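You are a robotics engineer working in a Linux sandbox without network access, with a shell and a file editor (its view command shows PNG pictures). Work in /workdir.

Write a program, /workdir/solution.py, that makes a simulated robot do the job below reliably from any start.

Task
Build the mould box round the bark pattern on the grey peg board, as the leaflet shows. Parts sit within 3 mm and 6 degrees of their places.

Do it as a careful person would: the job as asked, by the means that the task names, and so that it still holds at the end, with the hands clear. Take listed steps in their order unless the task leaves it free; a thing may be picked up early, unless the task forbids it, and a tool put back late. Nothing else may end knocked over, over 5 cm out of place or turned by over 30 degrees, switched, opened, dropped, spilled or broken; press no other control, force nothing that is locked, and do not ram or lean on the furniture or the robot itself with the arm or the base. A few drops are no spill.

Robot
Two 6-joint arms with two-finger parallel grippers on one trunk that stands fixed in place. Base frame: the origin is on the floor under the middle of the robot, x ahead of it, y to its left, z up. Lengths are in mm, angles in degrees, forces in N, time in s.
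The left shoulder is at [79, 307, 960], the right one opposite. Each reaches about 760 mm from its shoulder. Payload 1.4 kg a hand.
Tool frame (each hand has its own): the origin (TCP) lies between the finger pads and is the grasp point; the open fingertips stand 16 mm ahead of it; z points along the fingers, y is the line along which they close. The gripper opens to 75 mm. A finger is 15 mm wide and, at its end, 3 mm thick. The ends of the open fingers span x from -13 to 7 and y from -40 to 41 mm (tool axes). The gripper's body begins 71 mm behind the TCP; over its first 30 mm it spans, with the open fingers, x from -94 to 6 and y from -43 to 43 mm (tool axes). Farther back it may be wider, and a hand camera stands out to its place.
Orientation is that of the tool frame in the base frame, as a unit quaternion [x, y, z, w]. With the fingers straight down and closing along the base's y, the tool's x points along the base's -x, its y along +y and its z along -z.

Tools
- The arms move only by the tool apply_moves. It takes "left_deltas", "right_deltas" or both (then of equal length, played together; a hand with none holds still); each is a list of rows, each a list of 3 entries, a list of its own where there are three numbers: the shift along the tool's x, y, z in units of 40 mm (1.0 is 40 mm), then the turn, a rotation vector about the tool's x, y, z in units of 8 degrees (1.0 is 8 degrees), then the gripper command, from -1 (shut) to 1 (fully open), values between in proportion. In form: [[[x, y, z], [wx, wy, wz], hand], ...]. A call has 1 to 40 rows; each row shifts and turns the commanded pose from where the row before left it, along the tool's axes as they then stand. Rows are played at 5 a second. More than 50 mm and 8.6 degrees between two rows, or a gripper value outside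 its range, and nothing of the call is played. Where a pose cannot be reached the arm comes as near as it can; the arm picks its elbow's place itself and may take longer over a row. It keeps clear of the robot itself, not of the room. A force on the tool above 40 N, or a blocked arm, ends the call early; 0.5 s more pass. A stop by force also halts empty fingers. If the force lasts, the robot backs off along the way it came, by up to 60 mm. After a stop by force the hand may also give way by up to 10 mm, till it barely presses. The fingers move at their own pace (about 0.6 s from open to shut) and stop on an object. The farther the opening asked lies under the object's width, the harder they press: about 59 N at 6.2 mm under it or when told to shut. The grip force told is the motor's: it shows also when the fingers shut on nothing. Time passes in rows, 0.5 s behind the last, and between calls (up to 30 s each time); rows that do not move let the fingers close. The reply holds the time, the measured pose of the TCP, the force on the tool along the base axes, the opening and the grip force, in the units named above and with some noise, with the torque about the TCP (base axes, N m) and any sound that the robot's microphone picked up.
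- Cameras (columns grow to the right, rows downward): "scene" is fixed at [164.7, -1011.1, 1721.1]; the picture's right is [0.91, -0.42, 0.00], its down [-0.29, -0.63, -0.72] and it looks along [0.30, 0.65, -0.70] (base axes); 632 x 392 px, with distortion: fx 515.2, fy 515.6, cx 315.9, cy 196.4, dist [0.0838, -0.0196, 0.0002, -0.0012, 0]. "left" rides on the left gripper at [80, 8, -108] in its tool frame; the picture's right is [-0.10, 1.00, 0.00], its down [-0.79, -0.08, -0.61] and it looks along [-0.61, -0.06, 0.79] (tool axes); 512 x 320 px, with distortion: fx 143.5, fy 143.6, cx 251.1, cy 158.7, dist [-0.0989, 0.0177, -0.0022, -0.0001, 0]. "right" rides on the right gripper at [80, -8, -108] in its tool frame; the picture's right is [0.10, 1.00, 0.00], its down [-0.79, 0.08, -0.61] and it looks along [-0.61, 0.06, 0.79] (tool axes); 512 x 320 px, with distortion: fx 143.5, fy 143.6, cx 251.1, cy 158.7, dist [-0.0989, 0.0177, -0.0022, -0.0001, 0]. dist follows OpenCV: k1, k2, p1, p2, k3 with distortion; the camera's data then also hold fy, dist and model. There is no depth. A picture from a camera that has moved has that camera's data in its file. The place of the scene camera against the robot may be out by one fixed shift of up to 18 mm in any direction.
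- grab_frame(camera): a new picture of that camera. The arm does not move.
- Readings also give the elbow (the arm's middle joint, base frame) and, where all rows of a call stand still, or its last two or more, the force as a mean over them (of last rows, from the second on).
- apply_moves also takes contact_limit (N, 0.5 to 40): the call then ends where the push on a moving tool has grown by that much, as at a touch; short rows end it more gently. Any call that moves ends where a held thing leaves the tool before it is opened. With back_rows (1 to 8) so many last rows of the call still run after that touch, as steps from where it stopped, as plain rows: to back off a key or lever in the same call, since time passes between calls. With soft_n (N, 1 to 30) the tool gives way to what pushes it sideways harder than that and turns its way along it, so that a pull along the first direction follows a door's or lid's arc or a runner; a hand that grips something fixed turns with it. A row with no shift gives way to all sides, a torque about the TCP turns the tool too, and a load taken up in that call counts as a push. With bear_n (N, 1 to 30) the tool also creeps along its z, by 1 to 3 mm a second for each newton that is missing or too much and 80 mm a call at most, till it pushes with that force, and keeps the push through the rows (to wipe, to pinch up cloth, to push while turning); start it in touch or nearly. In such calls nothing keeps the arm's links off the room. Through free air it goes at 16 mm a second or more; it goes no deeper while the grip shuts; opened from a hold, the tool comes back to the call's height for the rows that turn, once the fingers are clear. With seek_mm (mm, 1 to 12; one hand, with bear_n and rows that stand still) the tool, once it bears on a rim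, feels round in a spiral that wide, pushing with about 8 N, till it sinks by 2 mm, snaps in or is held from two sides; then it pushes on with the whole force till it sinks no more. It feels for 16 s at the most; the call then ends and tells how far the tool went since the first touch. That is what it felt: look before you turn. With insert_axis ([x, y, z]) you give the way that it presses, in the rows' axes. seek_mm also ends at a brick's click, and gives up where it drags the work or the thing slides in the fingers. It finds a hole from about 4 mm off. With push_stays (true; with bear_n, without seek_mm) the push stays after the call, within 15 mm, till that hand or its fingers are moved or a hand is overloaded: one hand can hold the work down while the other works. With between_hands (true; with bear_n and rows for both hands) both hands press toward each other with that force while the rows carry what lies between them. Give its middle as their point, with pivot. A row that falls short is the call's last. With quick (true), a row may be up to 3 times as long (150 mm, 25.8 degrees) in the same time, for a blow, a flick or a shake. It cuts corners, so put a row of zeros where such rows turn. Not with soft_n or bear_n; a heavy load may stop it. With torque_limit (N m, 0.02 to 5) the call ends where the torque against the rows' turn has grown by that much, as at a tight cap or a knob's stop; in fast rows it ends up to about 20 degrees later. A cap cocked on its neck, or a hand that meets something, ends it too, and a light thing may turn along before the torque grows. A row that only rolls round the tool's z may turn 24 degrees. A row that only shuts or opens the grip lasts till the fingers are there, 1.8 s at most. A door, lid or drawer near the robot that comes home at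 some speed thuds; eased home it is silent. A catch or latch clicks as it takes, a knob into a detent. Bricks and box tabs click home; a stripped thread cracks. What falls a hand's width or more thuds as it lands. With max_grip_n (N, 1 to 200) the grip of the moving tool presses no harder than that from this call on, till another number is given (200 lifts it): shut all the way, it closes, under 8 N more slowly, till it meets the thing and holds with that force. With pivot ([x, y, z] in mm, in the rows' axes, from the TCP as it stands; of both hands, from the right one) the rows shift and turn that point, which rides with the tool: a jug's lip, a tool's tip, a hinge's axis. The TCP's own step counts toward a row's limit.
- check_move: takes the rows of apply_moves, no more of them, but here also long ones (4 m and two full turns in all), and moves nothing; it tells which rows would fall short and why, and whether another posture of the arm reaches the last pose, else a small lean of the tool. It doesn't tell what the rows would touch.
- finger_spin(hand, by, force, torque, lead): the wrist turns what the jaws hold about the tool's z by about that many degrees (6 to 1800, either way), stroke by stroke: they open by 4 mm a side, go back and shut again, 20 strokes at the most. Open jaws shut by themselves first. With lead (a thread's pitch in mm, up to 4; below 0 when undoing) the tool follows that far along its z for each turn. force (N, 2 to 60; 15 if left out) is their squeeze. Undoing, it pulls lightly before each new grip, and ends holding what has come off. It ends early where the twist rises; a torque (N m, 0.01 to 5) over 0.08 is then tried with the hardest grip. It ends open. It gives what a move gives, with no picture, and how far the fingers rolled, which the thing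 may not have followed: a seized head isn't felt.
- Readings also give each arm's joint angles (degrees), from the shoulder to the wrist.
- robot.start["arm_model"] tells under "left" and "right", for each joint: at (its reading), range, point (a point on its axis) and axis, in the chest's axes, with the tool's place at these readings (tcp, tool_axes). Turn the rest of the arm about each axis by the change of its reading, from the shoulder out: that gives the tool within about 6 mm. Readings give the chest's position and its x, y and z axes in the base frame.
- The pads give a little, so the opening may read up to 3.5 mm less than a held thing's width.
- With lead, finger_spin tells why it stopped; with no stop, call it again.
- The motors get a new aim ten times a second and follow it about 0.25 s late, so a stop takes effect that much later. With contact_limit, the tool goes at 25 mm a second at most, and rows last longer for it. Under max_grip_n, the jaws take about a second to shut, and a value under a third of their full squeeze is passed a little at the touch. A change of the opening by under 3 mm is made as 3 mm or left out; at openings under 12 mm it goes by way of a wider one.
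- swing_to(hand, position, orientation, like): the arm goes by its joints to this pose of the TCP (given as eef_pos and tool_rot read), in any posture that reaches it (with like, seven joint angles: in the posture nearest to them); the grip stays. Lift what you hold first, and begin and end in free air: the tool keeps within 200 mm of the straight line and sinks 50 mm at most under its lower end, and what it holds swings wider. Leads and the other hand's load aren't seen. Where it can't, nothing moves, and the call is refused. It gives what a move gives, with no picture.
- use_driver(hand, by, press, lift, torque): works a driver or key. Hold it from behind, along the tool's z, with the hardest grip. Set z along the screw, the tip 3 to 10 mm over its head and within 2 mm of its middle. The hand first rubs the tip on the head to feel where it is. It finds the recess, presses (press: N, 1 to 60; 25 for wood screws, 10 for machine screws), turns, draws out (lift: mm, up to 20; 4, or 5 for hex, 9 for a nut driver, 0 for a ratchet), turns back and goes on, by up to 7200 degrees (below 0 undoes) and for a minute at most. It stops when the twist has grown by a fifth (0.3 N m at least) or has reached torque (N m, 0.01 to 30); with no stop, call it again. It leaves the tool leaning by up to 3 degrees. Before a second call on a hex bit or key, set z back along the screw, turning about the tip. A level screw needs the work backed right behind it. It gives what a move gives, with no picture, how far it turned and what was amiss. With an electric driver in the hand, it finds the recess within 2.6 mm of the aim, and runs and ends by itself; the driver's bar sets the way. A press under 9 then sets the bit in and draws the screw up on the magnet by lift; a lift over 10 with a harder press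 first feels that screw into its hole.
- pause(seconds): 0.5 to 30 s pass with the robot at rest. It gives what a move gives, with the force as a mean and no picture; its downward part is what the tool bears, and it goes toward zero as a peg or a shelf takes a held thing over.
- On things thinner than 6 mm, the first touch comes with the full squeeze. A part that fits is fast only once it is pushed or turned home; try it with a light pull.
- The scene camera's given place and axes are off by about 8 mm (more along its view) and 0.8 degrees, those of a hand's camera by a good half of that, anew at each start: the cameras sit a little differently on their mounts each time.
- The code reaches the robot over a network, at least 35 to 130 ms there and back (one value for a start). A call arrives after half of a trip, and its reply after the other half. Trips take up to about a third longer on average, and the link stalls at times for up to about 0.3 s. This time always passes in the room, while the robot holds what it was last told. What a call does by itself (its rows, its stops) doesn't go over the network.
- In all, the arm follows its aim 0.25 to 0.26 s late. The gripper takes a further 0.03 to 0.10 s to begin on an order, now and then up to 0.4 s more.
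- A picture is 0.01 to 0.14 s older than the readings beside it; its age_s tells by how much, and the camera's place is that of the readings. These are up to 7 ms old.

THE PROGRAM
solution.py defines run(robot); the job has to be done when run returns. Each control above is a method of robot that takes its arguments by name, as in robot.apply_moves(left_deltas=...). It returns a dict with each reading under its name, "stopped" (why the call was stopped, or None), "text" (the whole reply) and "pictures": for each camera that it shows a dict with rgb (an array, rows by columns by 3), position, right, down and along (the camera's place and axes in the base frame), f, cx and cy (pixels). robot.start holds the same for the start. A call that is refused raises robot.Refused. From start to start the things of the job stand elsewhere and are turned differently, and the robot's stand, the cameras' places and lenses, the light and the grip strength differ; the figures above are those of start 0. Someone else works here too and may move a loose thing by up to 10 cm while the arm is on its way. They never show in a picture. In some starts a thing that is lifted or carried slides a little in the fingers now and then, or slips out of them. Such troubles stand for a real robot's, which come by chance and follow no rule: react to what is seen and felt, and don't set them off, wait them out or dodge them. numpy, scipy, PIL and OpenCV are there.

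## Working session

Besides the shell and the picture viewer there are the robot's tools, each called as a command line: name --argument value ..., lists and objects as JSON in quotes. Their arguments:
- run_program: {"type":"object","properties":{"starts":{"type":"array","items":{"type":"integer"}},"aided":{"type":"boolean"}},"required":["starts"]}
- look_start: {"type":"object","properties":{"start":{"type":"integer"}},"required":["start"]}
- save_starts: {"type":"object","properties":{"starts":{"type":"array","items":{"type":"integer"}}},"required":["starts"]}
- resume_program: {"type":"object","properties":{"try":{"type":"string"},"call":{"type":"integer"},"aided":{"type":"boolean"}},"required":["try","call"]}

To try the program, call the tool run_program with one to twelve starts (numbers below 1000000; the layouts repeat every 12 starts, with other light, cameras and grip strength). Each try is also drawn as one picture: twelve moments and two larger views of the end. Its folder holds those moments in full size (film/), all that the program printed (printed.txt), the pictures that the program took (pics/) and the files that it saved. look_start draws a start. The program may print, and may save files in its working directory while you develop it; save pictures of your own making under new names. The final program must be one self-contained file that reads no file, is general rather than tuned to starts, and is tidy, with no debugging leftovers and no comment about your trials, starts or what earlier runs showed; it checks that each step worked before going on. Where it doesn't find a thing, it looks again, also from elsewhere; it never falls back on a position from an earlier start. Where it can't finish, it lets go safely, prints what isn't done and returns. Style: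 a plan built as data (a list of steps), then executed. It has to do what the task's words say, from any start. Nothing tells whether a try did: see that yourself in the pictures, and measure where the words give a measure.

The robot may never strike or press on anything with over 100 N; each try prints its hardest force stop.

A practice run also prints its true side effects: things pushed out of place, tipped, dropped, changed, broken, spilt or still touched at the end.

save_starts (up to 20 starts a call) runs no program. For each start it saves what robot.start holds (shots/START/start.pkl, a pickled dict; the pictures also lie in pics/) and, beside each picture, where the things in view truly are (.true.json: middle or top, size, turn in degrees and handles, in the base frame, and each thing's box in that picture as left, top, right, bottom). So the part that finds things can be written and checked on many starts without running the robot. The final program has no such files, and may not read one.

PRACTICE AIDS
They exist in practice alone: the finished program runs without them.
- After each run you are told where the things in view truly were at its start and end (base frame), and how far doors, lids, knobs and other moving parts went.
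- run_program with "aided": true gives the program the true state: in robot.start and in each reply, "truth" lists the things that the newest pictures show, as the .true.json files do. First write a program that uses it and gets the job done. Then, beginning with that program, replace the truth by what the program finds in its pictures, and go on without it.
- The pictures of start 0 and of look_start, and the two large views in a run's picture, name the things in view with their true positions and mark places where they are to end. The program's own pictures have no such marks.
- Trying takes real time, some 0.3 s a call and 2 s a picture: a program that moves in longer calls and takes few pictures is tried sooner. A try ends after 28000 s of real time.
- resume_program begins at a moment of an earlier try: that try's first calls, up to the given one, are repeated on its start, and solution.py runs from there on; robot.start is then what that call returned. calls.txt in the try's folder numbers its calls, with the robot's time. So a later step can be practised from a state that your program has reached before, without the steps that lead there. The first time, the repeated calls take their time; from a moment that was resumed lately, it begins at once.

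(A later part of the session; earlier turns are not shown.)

```bash
cd /workdir && cat src/e_arm.py src/f_eyes.py
```

```text
# ------------------------------------------------------------------------------ arms

FULL_OPENING = 75.0


class Arm:
    """Moves the true tool, making up for the arm's errors and for the friction in its joints."""

    def __init__(self, robot, world, hand):
        self.robot, self.world, self.hand = robot, world, hand
        self.play, self.grip, self.load = np.array([PLAY, PLAY]), 1.0, None
        self.read(robot.start)
        self.command = self.joints

    def read(self, reply):
        hand, mirror = self.hand, -SIDE[self.hand]
        self.angles = a = list(reply[hand + "_joint angles"])
        direct = np.array([mirror * a[0], a[1], a[3], a[4], mirror * (a[5] - 90), mirror * a[6]])
        tool = pose(reply[hand + "_eef_pos"], Rotation.from_quat(reply[hand + "_tool_rot"]).as_matrix())
        self.joints = direct + np.clip((inverse(hand, tool)[0] - direct) / 2, -0.05, 0.05)
        self.opening, self.stopped = reply[hand + "_gripper_width"], reply.get("stopped")

    @property
    def lag(self):
        return self.command - self.joints

    @property
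    def true_joints(self):
        return self.joints + self.world.joint_errors(self.hand, self.joints, self.lag)[0]

    @property
    def tool(self):
        return self.tool_at(self.true_joints)

    def tool_at(self, joints):
        return self.world.base(self.hand) @ forward(self.hand, joints)

    def joints_for(self, tools):
        return inverse(self.hand, inv(self.world.base(self.hand)) @ tools)[0]

    def margin(self, tools):
        """How far poses lie inside the arm's range, in mm of reach or degrees of a joint."""
        q, spare = inverse(self.hand, inv(self.world.base(self.hand)) @ tools)
        offsets = self.world.offsets(self.hand)
        room = np.minimum(q - JOINT_LOW - np.maximum(offsets, 0), JOINT_HIGH + np.minimum(offsets, 0) - q)
        return np.minimum(spare, np.delete(room, 2, -1).min(-1))

    def eased(self, T):
        """T, or the pose nearest to it that the arm reaches by leaning the tool outward."""
        across = np.cross(unit((T[:3, 3] - shoulder(self.hand)) * [1, 1, 0]), UP)
        for lean in range(0, 40, 2):
            tilted = pose(T[:3, 3], Rotation.from_rotvec(across * lean * DEG).as_matrix() @ T[:3, :3])
            if self.margin(tilted) > 3:
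                return tilted
        raise Failure(f"the {self.hand} arm cannot get there")

    def send(self, commands, rest=0, **options):
        """Plays commanded joint angles as rows, and then some rows that stand still."""
        rows, last, before = [], self.command, forward(self.hand, self.command)
        for command in commands:
            command = np.clip(command, JOINT_LOW - 2, JOINT_HIGH + 2)
            step = untwist(inv(before) @ forward(self.hand, command))
            count = int(max(norm(step[:3]) / 45, norm(step[3:]) / 8)) + 1
            for q in np.linspace(last, command, count + 1)[1:]:
                after = forward(self.hand, q)
                step, before = untwist(inv(before) @ after), after
                rows.append((q, [list(step[:3] / 40), list(step[3:] / 8), self.grip]))
            last = command
        rows += [(last, [[0, 0, 0], [0, 0, 0], self.grip])] * rest
        for first in range(0, len(rows), 40):
            batch = rows[first:first + 40]
            self.read(self.robot.apply_moves(**{self.hand + "_deltas": [row for _, row in batch]}, **options))
            self.command = self.joints if self.stopped else batch[-1][0]
            if self.stopped:
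                raise Failure(f"the {self.hand} arm {self.stopped}")

    def follow(self, path, learn=True, **options):
        """Takes the true joints along a path; a joint that turns back first crosses its play."""
        start, now, lag, commands = self.joints, self.true_joints, self.lag, []
        for goal in path:
            way = np.sign(goal - now) * (abs(goal - now) > 0.05)
            play = np.where(way > 0, self.play[1], self.play[0])
            lag = np.where(way != 0, way * np.maximum(way * lag, 0.9 * play), lag)
            now = np.where(way != 0, goal, now)
            commands.append(now - self.world.joint_errors(self.hand, now, lag)[0] + lag)
        self.send(commands, **options)
        turned = (self.joints - start) * np.sign(self.lag) > 0.08
        for j in np.nonzero(turned & learn)[0]:
            side = int(self.lag[j] > 0)
            self.play[side, j] += 0.6 * (np.clip(abs(self.lag[j]), 0.3 * PLAY[j], 2.2 * PLAY[j]) - self.play[side, j])

    def line(self, goal, step=20.0, **options):
        """Moves the tool in a straight line."""
        start = self.tool
        change = untwist(inv(start) @ goal)
        count = int(max(norm(change[:3]) / step, norm(change[3:]) / 5)) + 1
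        path = np.array([between(start, goal, k / count) for k in range(1, count + 1)])
        if self.margin(goal) < 0:
            raise Failure(f"the {self.hand} arm cannot reach that far")
        self.follow(self.joints_for(path), **options)

    def settle(self, goal, point=(0, 0, 0), within=0.45, tries=12):
        """Trims the joints until a point of the tool stands over its place; last with the wrist alone."""
        goal = inv(self.world.base(self.hand)) @ goal
        for attempt in range(tries):
            points, axes, tool = joint_frames(self.hand, self.true_joints)
            place = apply(tool, point)
            miss = np.r_[apply(goal, point) - place, untwist(pose(turn=goal[:3, :3] @ tool[:3, :3].T))[3:]]
            weights = np.array([1, 1, 0.25, 0.7, 0.7, 1.2])
            allowed = within + 0.06 * attempt
            if norm(miss[:2]) < allowed and norm((miss * weights)[2:]) < 0.45 + allowed:
                return
            J = np.c_[np.cross(axes, place - points) * DEG, axes].T * weights[:, None]
            for used in ([3, 4, 5], [0, 3, 4, 5], [1, 3, 4, 5], [0, 1, 3, 4, 5], list(range(6))):
                change = np.zeros(6)
                change[used] = np.linalg.lstsq(J[:, used], miss * weights, rcond=None)[0]
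                if norm(J @ change - miss * weights) < 0.3 + 0.05 * attempt:
                    break
            self.follow([self.true_joints + change], rest=1)

    def swing(self, goal, lowest=lambda tool: np.inf):
        """Moves by the joints, lifted wherever lowest(tool), the room under the hand, is negative."""
        start, end = self.true_joints, self.joints_for(goal)
        count = int(max(norm(goal[:3, 3] - self.tool[:3, 3]) / 36, abs(end - start).max() / 7)) + 1
        path = np.linspace(start, end, count + 1)[1:]
        for q in path[:-1]:
            tool = self.tool_at(q)
            lifted = raised(tool, max(0, -lowest(tool)))
            if self.margin(lifted) > 0:
                q[:] = self.joints_for(lifted)
        self.follow(path, learn=False)
        self.anchor()

    def anchor(self):
        """Gives the command anew as an absolute pose, since rows only add to it."""
        T = forward(self.hand, self.command)
        try:
            self.read(self.robot.swing_to(hand=self.hand, position=list(T[:3, 3]), like=self.angles,
                                          orientation=list(Rotation.from_matrix(T[:3, :3]).as_quat())))
        except self.robot.Refused:
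            pass

    def relax(self):
        """Takes the strain out of the joints."""
        self.send([self.joints])

    def open_to(self, opening):
        self.grip = float(np.clip(2 * opening / FULL_OPENING - 1, -1, 1))
        self.send([], rest=3)

    def photograph(self):
        return View(self.robot.grab_frame(camera=self.hand)["pictures"][self.hand], self)


# ------------------------------------------------------------------ following things

FAINT_FIT, GOOD_FIT, SURE_FIT = 0.36, 0.52, 0.58
TABLE_GRID = np.stack(np.meshgrid(np.arange(370, 700, 9.0), np.arange(-480, 250, 9.0), [0.0]), -1).reshape(-1, 3)


def on_table(shift, turn):
    """A covariance, in the table's axes, for something that slides and turns on it."""
    return np.diag(np.square([shift, shift, 0.05, 0.03, 0.03, turn]))


def in_hand(shift, turn):
    """A covariance, in the tool's axes, for something that slides and turns between the pads."""
    return np.diag(np.square([shift, 0.1, shift, 0.15, turn, 0.15]))


def seen_from(T, covariance):
    """A covariance given in some frame, in the frame T within it."""
    A = adjoint(inv(T))
    return A @ covariance @ A.T


class Eyes:
    """Takes pictures and keeps the world model in step with them."""

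    def __init__(self, world):
        self.world, self.views, self.wood, self.finger_fits = world, [], {}, dict.fromkeys(SIDE, 0)

    def photograph(self, arm):
        world, view = self.world, arm.photograph()
        world.begin(view)
        view.mask_hand(world.mount(arm.hand))
        view.balance(self.table_colour(view))
        if self.finger_fits[arm.hand] < 12 and arm.load is None and arm.opening > 25:
            fit = fit_pose(Sight(view, [], np.ones_like(view.free)), fingers_shape(arm.opening),
                           world.relative(arm, view)[0], world.spread(arm, view))
            if fit and fit.support > SURE_FIT and world.absorb(arm, view, fit):
                self.finger_fits[arm.hand] += 1
                view.mask_hand(world.mount(arm.hand))
        self.views = self.views[-40:] + [view]
        return view

    def table_colour(self, view):
        uv, seen = view.shows(apply(self.world.relative(None, view)[0], TABLE_GRID))
        colours = view.rgb[uv[seen, 1].astype(int), uv[seen, 0].astype(int)]
        r, g, b = colours.T
        colours = colours[(r > 1.05 * g) & (g > 1.12 * b) & (g > 0.74 * r)]
        if len(colours) > 100:
            light = colours.sum(1)
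            self.wood[view.arm.hand] = np.median(colours[light >= np.percentile(light, 40)], 0)
        return self.wood.get(view.arm.hand, np.percentile(view.rgb.reshape(-1, 3), 80, axis=0))

    def slack(self, thing, amount):
        """How a thing may have moved unseen, as a covariance in its own axes."""
        if isinstance(thing.parent, Arm):
            return seen_from(thing.local, in_hand(amount, amount))
        size = norm(thing.shape.high[:2] - thing.shape.low[:2])
        return seen_from(pose(turn=self.world.pose(thing)[:3, :3]), on_table(amount, amount * min(1.2, 70 / size)))

    def fit(self, view, thing, slack=0.0):
        """With slack, the thing is sought together with all that is seated on it."""
        world, shape, group = self.world, thing.shape, [thing]
        if slack:
            group += [rider for rider in world.riders(thing) if rider.seat is not None]
            shape = joined([(item.shape, world.relative(item, thing)[0]) for item in group])
        sight = Sight(view, world.blockers(view, group), view.free_between if thing is view.arm.load else None)
        return fit_pose(sight, shape, world.relative(thing, view)[0], world.spread(thing, view) + self.slack(thing, slack))

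    def accept(self, view, thing, fit, slack=0.0):
        before = self.world.cover.copy()
        self.world.loosen(thing, self.slack(thing, slack))
        if self.world.absorb(thing, view, fit):
            thing.misses = 0
            return True
        self.world.cover = before
        return False

    def track(self, view, thing, slacks=()):
        """True if the thing is seen about where it should be, False if not, None if the view cannot tell."""
        T = self.world.relative(thing, view)[0]
        if norm(apply(T, thing.shape.middle)) > 400 + norm(thing.shape.middle - thing.shape.low):
            return None
        first = self.fit(view, thing)
        if first is None or len(first.points) < 25:
            return None
        if first.support > GOOD_FIT and self.accept(view, thing, first):
            return True
        for slack in slacks:
            fit = self.fit(view, thing, slack)
            better = fit and (fit.support > first.support + 0.08 or first.support > GOOD_FIT)
            if better and len(fit.points) >= 25 and fit.support > GOOD_FIT and self.accept(view, thing, fit, slack):
                return True
        if first.support > FAINT_FIT and self.accept(view, thing, first):
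            return True
        thing.misses += len(first.points) >= 60
        return False

    def look(self, arm, *focus):
        """Takes a picture and tells of each thing whether it shows; those in focus are also sought near by."""
        view = self.photograph(arm)
        things = sorted((thing for thing in self.world.things if not thing.lost),
                        key=lambda thing: (thing.parent is not None, -norm(thing.shape.high - thing.shape.low)))
        return {thing: self.track(view, thing, (3, 9) if thing in focus or thing.misses and thing.seat is None else ())
                for thing in things}

    def bare(self, points):
        """Where the pictures show the bare table."""
        wood, shown = np.zeros(len(points)), np.zeros(len(points))
        for view in self.views:
            camera = self.world.pose(view)
            local = apply(inv(camera), points)
            uv, seen = view.shows(local)
            seen &= norm(local) < 2 * (camera[2, 3] - self.world.table)
            light, blue, red = sample(view.colour, uv[None])[0].T
            wood += seen & (light > 0.62) & (abs(blue) < 0.1) & (abs(red) < 0.07)
            shown += seen
        return (wood >= 2) & (wood > 0.3 * shown)
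```

```bash
cd /workdir && cat src/g_planning.py src/h_finding.py
```

```text
# -------------------------------------------------------------------------- planning

X, Y, Z = np.eye(3)
SIDES = rx(0), rx(90), rx(-90), ry(90), ry(-90), rx(180)


class Part:
    """How a kind of part is taken and seated.

    sites: (point, closing direction, width, how far the TCP stays back from the point, cost).
    turn: the least turn about z that leaves it fit for its seat; grasps of one family differ only by such turns.
    depth: how far it sinks into its seat.  play: how closely the seat holds it.
    sides: how it can be set down.  flip: the pose that is as good upside down, if there is one.
    """

    def __init__(self, sites, turn, depth, play, sides=SIDES, flip=None):
        self.depth, self.play, self.sides = depth, play, sides
        self.same = np.array([pose(turn=rz(angle)) @ T for T in [EYE, flip][:1 + (flip is not None)]
                              for angle in range(0, 360, turn)])
        grasps, families = [], {}
        for (point, closing, width, back, cost), side, angle in product(sites, (1, -1), range(0, 360, 5)):
            y = side * closing
            z = twist(np.r_[0, 0, 0, y * angle])[:3, :3] @ np.cross(y, X if y[2] else Z)
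            grasp = pose(point - back * z, np.c_[np.cross(y, z), y, z])
            family = min(map(tuple, np.rint(self.same @ grasp * 96.7).reshape(-1, 16).tolist()))
            grasps.append((grasp, width, cost, families.setdefault(family, len(grasps))))
        self.grasps, self.widths, self.costs, self.families = map(np.array, zip(*grasps))


def pin_part(head):
    sites = [((0, 0, z), rz(a)[:, 1], head, back, cost) for a in range(0, 180, 15)
             for z, back, cost in ((60, 3, 0), (61, 8, 0.4), (64, 8, 1.2), (60, 12, 1.6))]
    return Part(sites, 15, PIN_NECK, [1.2, 1.2, 1, 2, 2, 30], sides=SIDES[3:5])


def wall_part(faces, edges, flip=None):
    sites = [((x, 0, z), Y, 9, 0, abs(x) / 30 + abs(z - 34) / 12) for x, z in faces]
    sites += [((x, 0, 31), Z, 62, back, 3 + back / 10 + abs(x) / 30) for x in edges for back in (13.5, 16)]
    return Part(sites, 180, 66, [0.7, 0.4, 0.15, 0.5, 0.15, 0.5], flip=flip)


PARTS = {
    "pattern": Part([((0, 0, z), Y, 52, 16, z / 5 - 1) for z in (4.5, 6, 8)], 180, 8, [0.6, 0.6, 0.2, 0.3, 0.3, 1]),
    "post": Part([((0, 0, z), axis, 30, back, (abs(z - 36) + back) / 14) for axis in (X, Y)
                  for z, back in ((36, 0), (50, 0), (57, 0), (57, 6), (46, 6), (33, 6), (20, 6))],
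                 360, 22, [0.35, 0.35, 0.15, 0.25, 0.25, 1.3]),
    "notched wall": wall_part([(0, 34), (0, 45), (0, 50), (-22, 53), (22, 53), (-24, 36), (24, 36)], (-27, 27)),
    "long wall": wall_part(product((-30, 0, 30), (8, 15, 31, 47, 54)), (-25, 0, 25), pose([0, 0, 62], rx(180))),
    "bridge": Part([((x, 0, z), Y, 24, 10, abs(x) / 30 + z / 5 - 2) for x in (-50, -25, 0, 25, 50)
                    for z in (11, 13)], 180, 8, [1.2, 0.7, 0.3, 0.4, 0.2, 0.5]),
    "sprue pin": pin_part(21.5),
    "vent pin": pin_part(13.5),
}
ROOM_TO_TAKE, ROOM_TO_LEAVE, DETOUR = 22, 14, 5


@cache
def hand_points(hand, opening):
    """Points on the hand in the tool's frame, and the room each of them needs."""
    fingers, opening = [], min(opening, FULL_OPENING)
    for z in (16, 11, 5, -2, -10, -20, -30, -42, -56, -70):
        thick = np.interp(-z, -FINGER_OUTER[:, 2], FINGER_OUTER[:, 1])
        for x, y in product(np.linspace(z - 20, 7, 3 + (20 - z) // 10), (0, thick)):
            fingers += [(x, side * (opening / 2 + y), z, 0 if z > -15 else 2) for side in (-1, 1)]
    body = np.r_[box_points([[-94, -48, -100], [6, 48, -71]], 14), box_points([[-74, -30, -200], [-14, 30, -100]], 20)]
    camera = apply(camera_mount(hand), [0, 0, -14])
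    stalk = np.linspace(camera, [-14, 0, -140], 5)
    points = np.r_[fingers, np.c_[body, np.full(len(body), 7)], np.c_[stalk, [26, 14, 14, 14, 14]]]
    return points[:, :3], points[:, 3]


def arm_points(arm, joints):
    """Points on a whole arm, and the room each of them needs."""
    (_, upper, elbow, fore, wrist, _), _, tool = joint_frames(arm.hand, joints)
    links = np.r_[np.linspace(upper, elbow, 7), np.linspace(elbow, fore, 7), [wrist]]
    points, needs = hand_points(arm.hand, FULL_OPENING)
    return np.r_[links, apply(tool, points)[::-3]], np.r_[np.full(len(links), 50), needs[::-3] + 8]


def posture_cost(arm, tools, rise):
    """How awkward tool poses are; endless where the arm cannot get there from the rise above."""
    above = tools.copy()
    above[..., 2, 3] += rise
    margin = np.minimum(arm.margin(tools), arm.margin(above))
    pitch = np.arctan2(-tools[..., 2, 0], -tools[..., 2, 2]) / DEG
    cost = np.where(pitch > 15, (pitch - 15) / 25, (15 - pitch) / 22) ** 2 + 12 / np.maximum(margin, 1)
    return np.where((margin > 3) & (tools[..., 2, 2] < -0.4), cost, np.inf)


@dataclass
class Move:
    """One grasp of a thing by one arm, and the pose that it takes the thing to."""
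    cost: float
    thing: Thing = None
    arm: Arm = None
    grasp: np.ndarray = None
    width: float = None
    family: int = None
    target: np.ndarray = None
    seats: bool = False


NO_MOVE = Move(199)


def cheapest(moves):
    return min(moves + [NO_MOVE], key=lambda move: move.cost)


class Planner:
    """Chooses grasps; where no single one serves, the part is set down and taken anew."""

    def __init__(self, world, arms, bare):
        self.world, self.arms, self.table, self.bare = world, arms, world.table, bare
        self.standing = [(thing, world.pose(thing)) for thing in world.things if thing.stands]
        self.free_room = cache(self.free_room)

    def with_parts(self, kind_and_poses):
        """A planner for the time when these parts stand there too."""
        planner = copy(self)
        planner.standing = self.standing + [(Thing(kind, None), T) for kind, T in kind_and_poses]
        return planner

    def crowding(self, move, T, spare):
        """The cost of the little room round the hand as it comes down on the thing at T."""
        tool = T @ move.grasp
        points, needs = hand_points(move.arm.hand, move.width + spare)
        points, needs = np.concatenate([apply(raised(tool, rise), points) for rise in (0, 22)]), np.tile(needs, 2)
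        room = points[:, 2] - needs - self.table
        low = room < 125
        points, needs, room = points[low], needs[low], room.min() + 1
        for thing, place in [(move.thing, T)] + [item for item in self.standing if item[0] is not move.thing]:
            if room > 2 and len(points) and norm(place[:2, 3] - tool[:2, 3]) < 280:
                room = min(room, (distance(points, place, thing.shape.boxes) - needs).min() + 3 * (place is T))
        return np.inf if room < 2 else 5 / min(room, 10) - 0.5

    def grasps(self, thing, T, rise, spare, most=350):
        """The grasps of a thing at T that an arm reaches with room to spare, the best first."""
        part, moves = PARTS[thing.kind], []
        tools = T @ part.grasps
        level = abs(tools[:, 2, 1]) < abs(tools[:, 2, 1]).min() + 0.15
        for arm in self.arms:
            costs = np.where(level, posture_cost(arm, tools, rise) + part.costs / 2, np.inf)
            moves += [Move(costs[g], thing, arm, part.grasps[g], part.widths[g], part.families[g])
                      for g in np.argsort(costs)[:most] if costs[g] < 16]
        for move in moves:
            move.cost += self.crowding(move, T, spare)
        return sorted((move for move in moves if move.cost < np.inf), key=lambda move: move.cost)

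    def takes(self, thing):
        return self.grasps(thing, self.world.pose(thing), 30, ROOM_TO_TAKE)

    def leaves(self, thing, seat):
        return self.grasps(thing, seat, PARTS[thing.kind].depth + 10, ROOM_TO_LEAVE)

    def route(self, takes, leaves, seat):
        """The best first move from these ways to take a thing to these ways to seat it."""
        if not takes or not leaves:
            return NO_MOVE
        best = {(leave.arm, leave.family): leave for leave in reversed(leaves)}
        moves = [replace(take, cost=take.cost + leave.cost, target=seat @ leave.grasp @ inv(take.grasp), seats=True)
                 for take in takes if (leave := best.get((take.arm, take.family)))]
        if cheapest(moves).cost > takes[0].cost + leaves[0].cost + DETOUR + 3:
            moves += self.detours(takes, leaves)
        return cheapest(moves)

    def next_move(self, things, seats):
        """Pairs things of one kind with open seats, and begins with the pair that the others would hinder most."""
        takes, leaves = [self.takes(thing) for thing in things], [self.leaves(things[0], seat) for seat in seats]
        moves = [[self.route(take, leave, seat) for leave, seat in zip(leaves, seats)] for take in takes]
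        ranked = []
        for t, s in zip(*linear_sum_assignment([[move.cost for move in row] for row in moves])):
            if moves[t][s] is not NO_MOVE:
                later = self.with_parts([(things[t].kind, seat) for seat in seats if seat is not seats[s]])
                before = takes[t][0].cost + leaves[s][0].cost
                after = cheapest(later.takes(things[t])).cost + cheapest(later.leaves(things[t], seats[s])).cost
                ranked.append((before - after + moves[t][s].cost / 10, moves[t][s]))
        return min(ranked + [(np.inf, NO_MOVE)], key=lambda item: item[0])[1]

    def onward(self, held, seats, may_seat):
        """Where a thing can go as it is held: to one of the seats, or else to the table for a new grasp."""
        part = PARTS[held.thing.kind]
        move = cheapest([replace(held, target=T, seats=True, cost=self.crowding(held, T, ROOM_TO_LEAVE)
                                 + posture_cost(held.arm, T @ held.grasp, part.depth + 10))
                         for seat in seats for T in seat @ part.same if may_seat])
        leaves = [leave for seat in seats for leave in self.leaves(held.thing, seat)]
        return move if move.cost < 16 or not leaves else cheapest(self.detours([held], leaves))

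    def detours(self, takes, leaves):
        """Good first moves by way of the table; a part that has fallen over may need three such stops."""
        thing = takes[0].thing
        part, standing = PARTS[thing.kind], upright(self.world.pose(thing))
        sides = part.sides[:1] if standing and upright(part.sides[0]) else part.sides
        stages, room = zip(*(self.free_spots(thing.shape, side, 2 if len(sides) == 1 else 4) for side in sides))
        places, room = np.concatenate(stages), np.concatenate(room) + DETOUR
        best = {(leave.arm, leave.family): leave for leave in sorted(leaves, key=lambda leave: -leave.cost)}
        nexts = [replace(leave, thing=thing, grasp=part.grasps[leave.family]) for leave in best.values()]
        onward = self.stage_costs(nexts, stages) + [[move.cost] for move in nexts]
        if not standing:
            turns = [Move(part.costs[g], thing, arm, part.grasps[g], part.widths[g])
                     for arm in self.arms for g in np.unique(part.families)[::2]]
            there, further = self.stage_costs(turns, stages) + [[move.cost / 2] for move in turns], onward
            for _ in range(2):
                further = np.r_[onward, there + (there + further.min(0) + room).min(1, initial=np.inf)[:, None]]
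            nexts, onward = nexts + turns, further
        there = self.stage_costs(takes, stages) + [[move.cost] for move in takes]
        total, moves = there.min(0) + onward.min(0) + room, []
        for k in np.argsort(total)[:1500]:
            if len(moves) > 30 or total[k] == np.inf:
                break
            take, after = takes[there[:, k].argmin()], nexts[onward[:, k].argmin()]
            cost = total[k] + self.crowding(take, places[k], ROOM_TO_LEAVE) + self.crowding(after, places[k], ROOM_TO_TAKE)
            moves += [replace(take, cost=cost, target=places[k])] * bool(cost < np.inf)
        return moves

    def stage_costs(self, moves, stages):
        """How awkward each grasp is at each of the poses, which come in one group for each side."""
        def costs(move, places):
            points, needs = hand_points(move.arm.hand, move.width + ROOM_TO_TAKE)
            tools = places @ move.grasp
            if len(tools) and abs(tools[0, 2, 1]) < 0.15 and (apply(tools[0], points)[:, 2] - needs).min() > self.table + 1:
                return posture_cost(move.arm, tools, 35)
            return np.full(len(tools), np.inf)

        return np.array([np.concatenate([costs(move, places) for places in stages]) for move in moves], np.float32)

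    def free_room(self):
        """A grid on the table, and the distance from each of its points to anything but bare table."""
        grid = np.stack(np.meshgrid(np.arange(260, 640, 10.0), np.arange(-420, 260, 10.0), [self.table]), -1)[:, :, 0]
        points = grid.reshape(-1, 3)
        free = self.bare(points)
        for thing, T in self.standing:
            free &= np.min([distance(points + z * UP, T, thing.shape.boxes) for z in (8, 30)], 0) > 6
        return grid, 10 * cv2.distanceTransform(np.pad(free.reshape(grid.shape[:2]), 1).astype(np.uint8), cv2.DIST_L2, 5)

    def free_spots(self, shape, side, stride):
        """Poses on the table with room round a part on that side, and a cost for little room or a narrow stand."""
        grid, room = self.free_room()
        spots = grid[::stride, ::stride][room[1:-1:stride, 1:-1:stride] > 20]
        rest, size = shape.resting(side)
        places = np.reshape([pose(p, rz(yaw)) @ rest for p in spots for yaw in range(0, 360, 15)], (-1, 4, 4))
        body = np.einsum("kij,nj->kni", places[:, :2, :3], shape.skin[::3]) + places[:, None, :2, 3]
        cells = np.clip(np.rint((body - grid[0, 0, :2]) / 10).astype(int) + 1, 0, np.array(room.shape[::-1]) - 1)
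        gap = room[cells[..., 1], cells[..., 0]].min(1)
        return places[gap > 15], 40 / gap[gap > 15] + size[2] / size[:2].min() / 6


# -------------------------------------------------------------------- finding things


@dataclass
class Looks:
    """How many there are of a kind; lightness, blueness and redness of its upper face, with their deviations;
    the least turn about z that leaves it looking the same; and the height at which its holder keeps it."""
    count: int
    colour: tuple
    deviation: tuple
    turn: int
    holder: float = 0.0

    def match(self, colour):
        light = np.maximum(colour[..., 0], 0.05)
        off = np.stack([np.log(light / self.colour[0]), colour[..., 1] / light - self.colour[1],
                        colour[..., 2] / light - self.colour[2]], -1) / self.deviation
        return 1 / (1 + (norm(off) / 2) ** 4)


LOOKS = {
    "board": Looks(1, (0.62, 0.48, 0), (0.2, 0.07, 0.05), 180),
    "long wall": Looks(2, (1.42, 0.35, 0), (0.17, 0.07, 0.05), 180, 6),
    "notched wall": Looks(2, (1.42, 0.35, 0), (0.17, 0.07, 0.05), 180, 6),
    "rack": Looks(1, (0.48, -0.3, 0.17), (0.3, 0.1, 0.05), 180),
    "pattern": Looks(1, (0.63, 0.02, 0.25), (0.25, 0.08, 0.06), 180),
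    "pin block": Looks(1, (0.71, -0.36, 0.18), (0.17, 0.08, 0.04), 180),
    "bridge": Looks(1, (1.02, -0.25, 0.09), (0.15, 0.07, 0.04), 360),
    "post": Looks(4, (0.85, 0.35, 0), (0.55, 0.09, 0.05), 360),
    "sprue pin": Looks(1, (0.6, -0.85, 1.4), (0.4, 0.3, 0.4), 15),
    "vent pin": Looks(1, (0.95, -0.68, -0.25), (0.35, 0.2, 0.09), 15, 5),
}
CELL = 2.5
MAP = np.stack(np.meshgrid(np.arange(190, 840, CELL), np.arange(-640, 440, CELL), [0.0]), -1)[:, :, 0]
FIRST_SPREAD = np.diag(np.square([8, 8, 10, 3, 3, 3]))
SEARCH_SPREAD = np.diag(np.square([3, 3, 1.5, 0.5, 0.5, 4]))
FALLEN_SPREAD = np.diag(np.square([5, 5, 4, 6, 6, 6]))
VIEW_SPREAD = np.diag(np.square([0.8, 0.8, 0.8, 0.5, 0.5, 0.5]))


@cache
def rests(kind):
    """A kind's poses on each of its sides, centred over the origin, by the size they then have; upright first."""
    shape, sizes, known = SHAPES[kind], {}, set()
    for side, quarter in product((rx(0), rx(90), rx(-90), ry(90), ry(-90), rx(180)), (0, 90, 180, 270)):
        turn = rz(quarter) @ side
        low, high = np.sort(shape.bulk @ turn.T, 0)
        look = min(tuple(np.rint(9 * turn @ rz(angle)).ravel()) for angle in range(0, 360, LOOKS[kind].turn))
        size = tuple(np.round(high - low))
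        if size[0] >= size[1] and look not in known:
            known.add(look)
            sizes.setdefault(size, []).append(pose(-np.r_[(low + high)[:2] / 2, low[2]], turn))
    return sizes


def upright(T):
    return T[2, 2] > 0.9


def outline_matches(layers, length, width):
    """Where a rectangle suits the colour and edge layers of a map: scores and poses, the best first."""
    reach = int((np.hypot(length, width) / 2 + 12) / CELL)
    grid = np.stack(np.meshgrid(*[np.arange(-reach, reach + 1) * CELL] * 2), -1)
    yaws, scores = np.arange(0, 90 if length == width else 180, 4 if length > 60 else 10), []
    for yaw in yaws:
        beyond = abs(grid @ rz(yaw)[:2, :2]) - [length / 2, width / 2]
        outside = beyond.max(-1)
        inside, ring, rim = (m / m.sum() for m in (outside < 0, abs(outside - 7) < 3, np.exp(-(outside / 2) ** 2)))
        rim *= np.sign(beyond[..., 0] - beyond[..., 1])
        kernels = inside - ring / 2, 2 * rim * np.cos(2 * yaw * DEG), 2 * rim * np.sin(2 * yaw * DEG)
        scores.append(sum(cv2.filter2D(layer, -1, kernel.astype(np.float32), borderType=cv2.BORDER_CONSTANT)
                          for layer, kernel in zip(layers, kernels)))
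    best, yaw = np.max(scores, 0), yaws[np.argmax(scores, 0)]
    peaks = np.argwhere((best == cv2.dilate(best, np.ones((13, 13)))) & (best > 0.2))
    return sorted(((best[i, j], pose(MAP[i, j], rz(yaw[i, j]))) for i, j in peaks), key=lambda match: -match[0])


class Finder:
    """Finds things anywhere on the table by the colour and outline of their upper face, then by all their edges."""

    def __init__(self, eyes):
        self.eyes, self.world = eyes, eyes.world

    def closeness(self, view, points):
        """The pixels of points in a view, and how much the view is worth for them."""
        camera = self.world.pose(view)
        local = apply(inv(camera), points)
        uv, seen = view.shows(local)
        away = norm(local)
        steep = np.clip((camera[2, 3] - points[..., 2]) / away - 0.3, 0, 1)
        return uv, seen * steep * (250 / away) ** 2

    def overhead(self, views, kind, height):
        """The views laid onto a level plane: how the colour matches, and the edges' doubled directions."""
        layers, total = 0, 0.08
        for view in views:
            uv, worth = self.closeness(view, MAP + height * UP)
            colour = sample(view.colour, uv)
            down, across = np.gradient(blur(colour, 0.7), axis=(0, 1))
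            size = np.sqrt((across ** 2 + down ** 2).sum(-1))
            edge = ((across + 1j * down) ** 2).sum(-1) / (size * (size + 0.05) + 1e-9)
            layers, total = layers + worth * np.array([LOOKS[kind].match(colour), edge.real, edge.imag]), total + worth
        return (layers / total).astype(np.float32)

    def calibrate(self, views, board):
        """Finds the board in each of an arm's views alone, however wrong the arm's model still is, and learns from it."""
        world, (length, width, height) = self.world, next(iter(rests("board")))
        matches = [(score, view, inv(world.pose(view)) @ raised(T, world.table)) for view in views
                   for score, T in outline_matches(self.overhead([view], "board", world.table + height), length, width)[:1]]
        locked = False
        for score, view, guess in sorted(matches, key=lambda match: -match[0]):
            if (world.relative(board, view)[0].T @ guess)[0, 0] < 0:
                guess = guess @ pose(turn=rz(180))
            fit = score > 0.85 and fit_pose(Sight(view, []), board.shape, guess, FIRST_SPREAD)
            if fit and fit.support > SURE_FIT:
                world.begin(view)
                if (board.lost or not world.absorb(board, view, fit)) and not locked:
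                    T = world.pose(view) @ fit.pose
                    world.put(board, pose([*T[:2, 3], world.table], rz(heading(T[:3, 0]))), on_table(60, 20))
                    board.lost = not world.absorb(board, view, fit)
                locked = not board.lost
        return locked

    def try_pose(self, views, thing, place, variants, spread):
        """Fits the variants of a thing about a place in the best views; gives the merit and pose of the best."""
        world, shape = self.world, thing.shape
        worth = [self.closeness(view, apply(place @ variants[0], shape.corners))[1].mean() for view in views]
        views = [views[k] for k in np.argsort(worth)[:-5:-1] if worth[k] > 0.02]
        sights = [Sight(view, world.blockers(view, [thing])) for view in views]
        frames = [inv(world.pose(view)) for view in views]

        def merit(T):
            fits = [refine_pose(sight, shape, frame @ T, frame @ T, VIEW_SPREAD) for sight, frame in zip(sights, frames)]
            counts = np.sqrt([len(fit.points) for fit in fits if fit])
            return counts @ [fit.support for fit in fits if fit] / (counts.sum() + 2)

        def search(T, variant, scale):
            within = scale ** 2 * seen_from(shifted(variant, -apply(variant, shape.middle)), spread)
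            return T @ search_pose(sights, shape, [frame @ T for frame in frames], within, np.random.default_rng(0))[0]

        T = search(place @ variants[0], variants[0], 1) @ inv(variants[0])
        poses = [search(T @ variant, variant, 0.4) for variant in variants]
        return max(((merit(T) + 0.015 * upright(T), T) for T in poses), key=lambda item: item[0])

    def taken(self, thing, T):
        """Whether another thing is known to be where this one would be."""
        core = apply(T, (thing.shape.skin + thing.shape.middle) / 2)
        return any(np.mean(distance(core, self.world.pose(other), other.shape.boxes) < 2) > 0.35
                   for other in self.world.things if other is not thing and not other.lost)

    def candidates(self, views, thing, size, variants, lift, spread):
        floor = self.world.table + lift
        matches = outline_matches(self.overhead(views, thing.kind, floor + size[2]), *size[:2])
        free = [(score, raised(T, floor)) for score, T in matches[:30] if not self.taken(thing, raised(T, floor) @ variants[0])]
        return [(score,) + self.try_pose(views, thing, T, variants, spread) for score, T in free[:LOOKS[thing.kind].count + 3]]
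```

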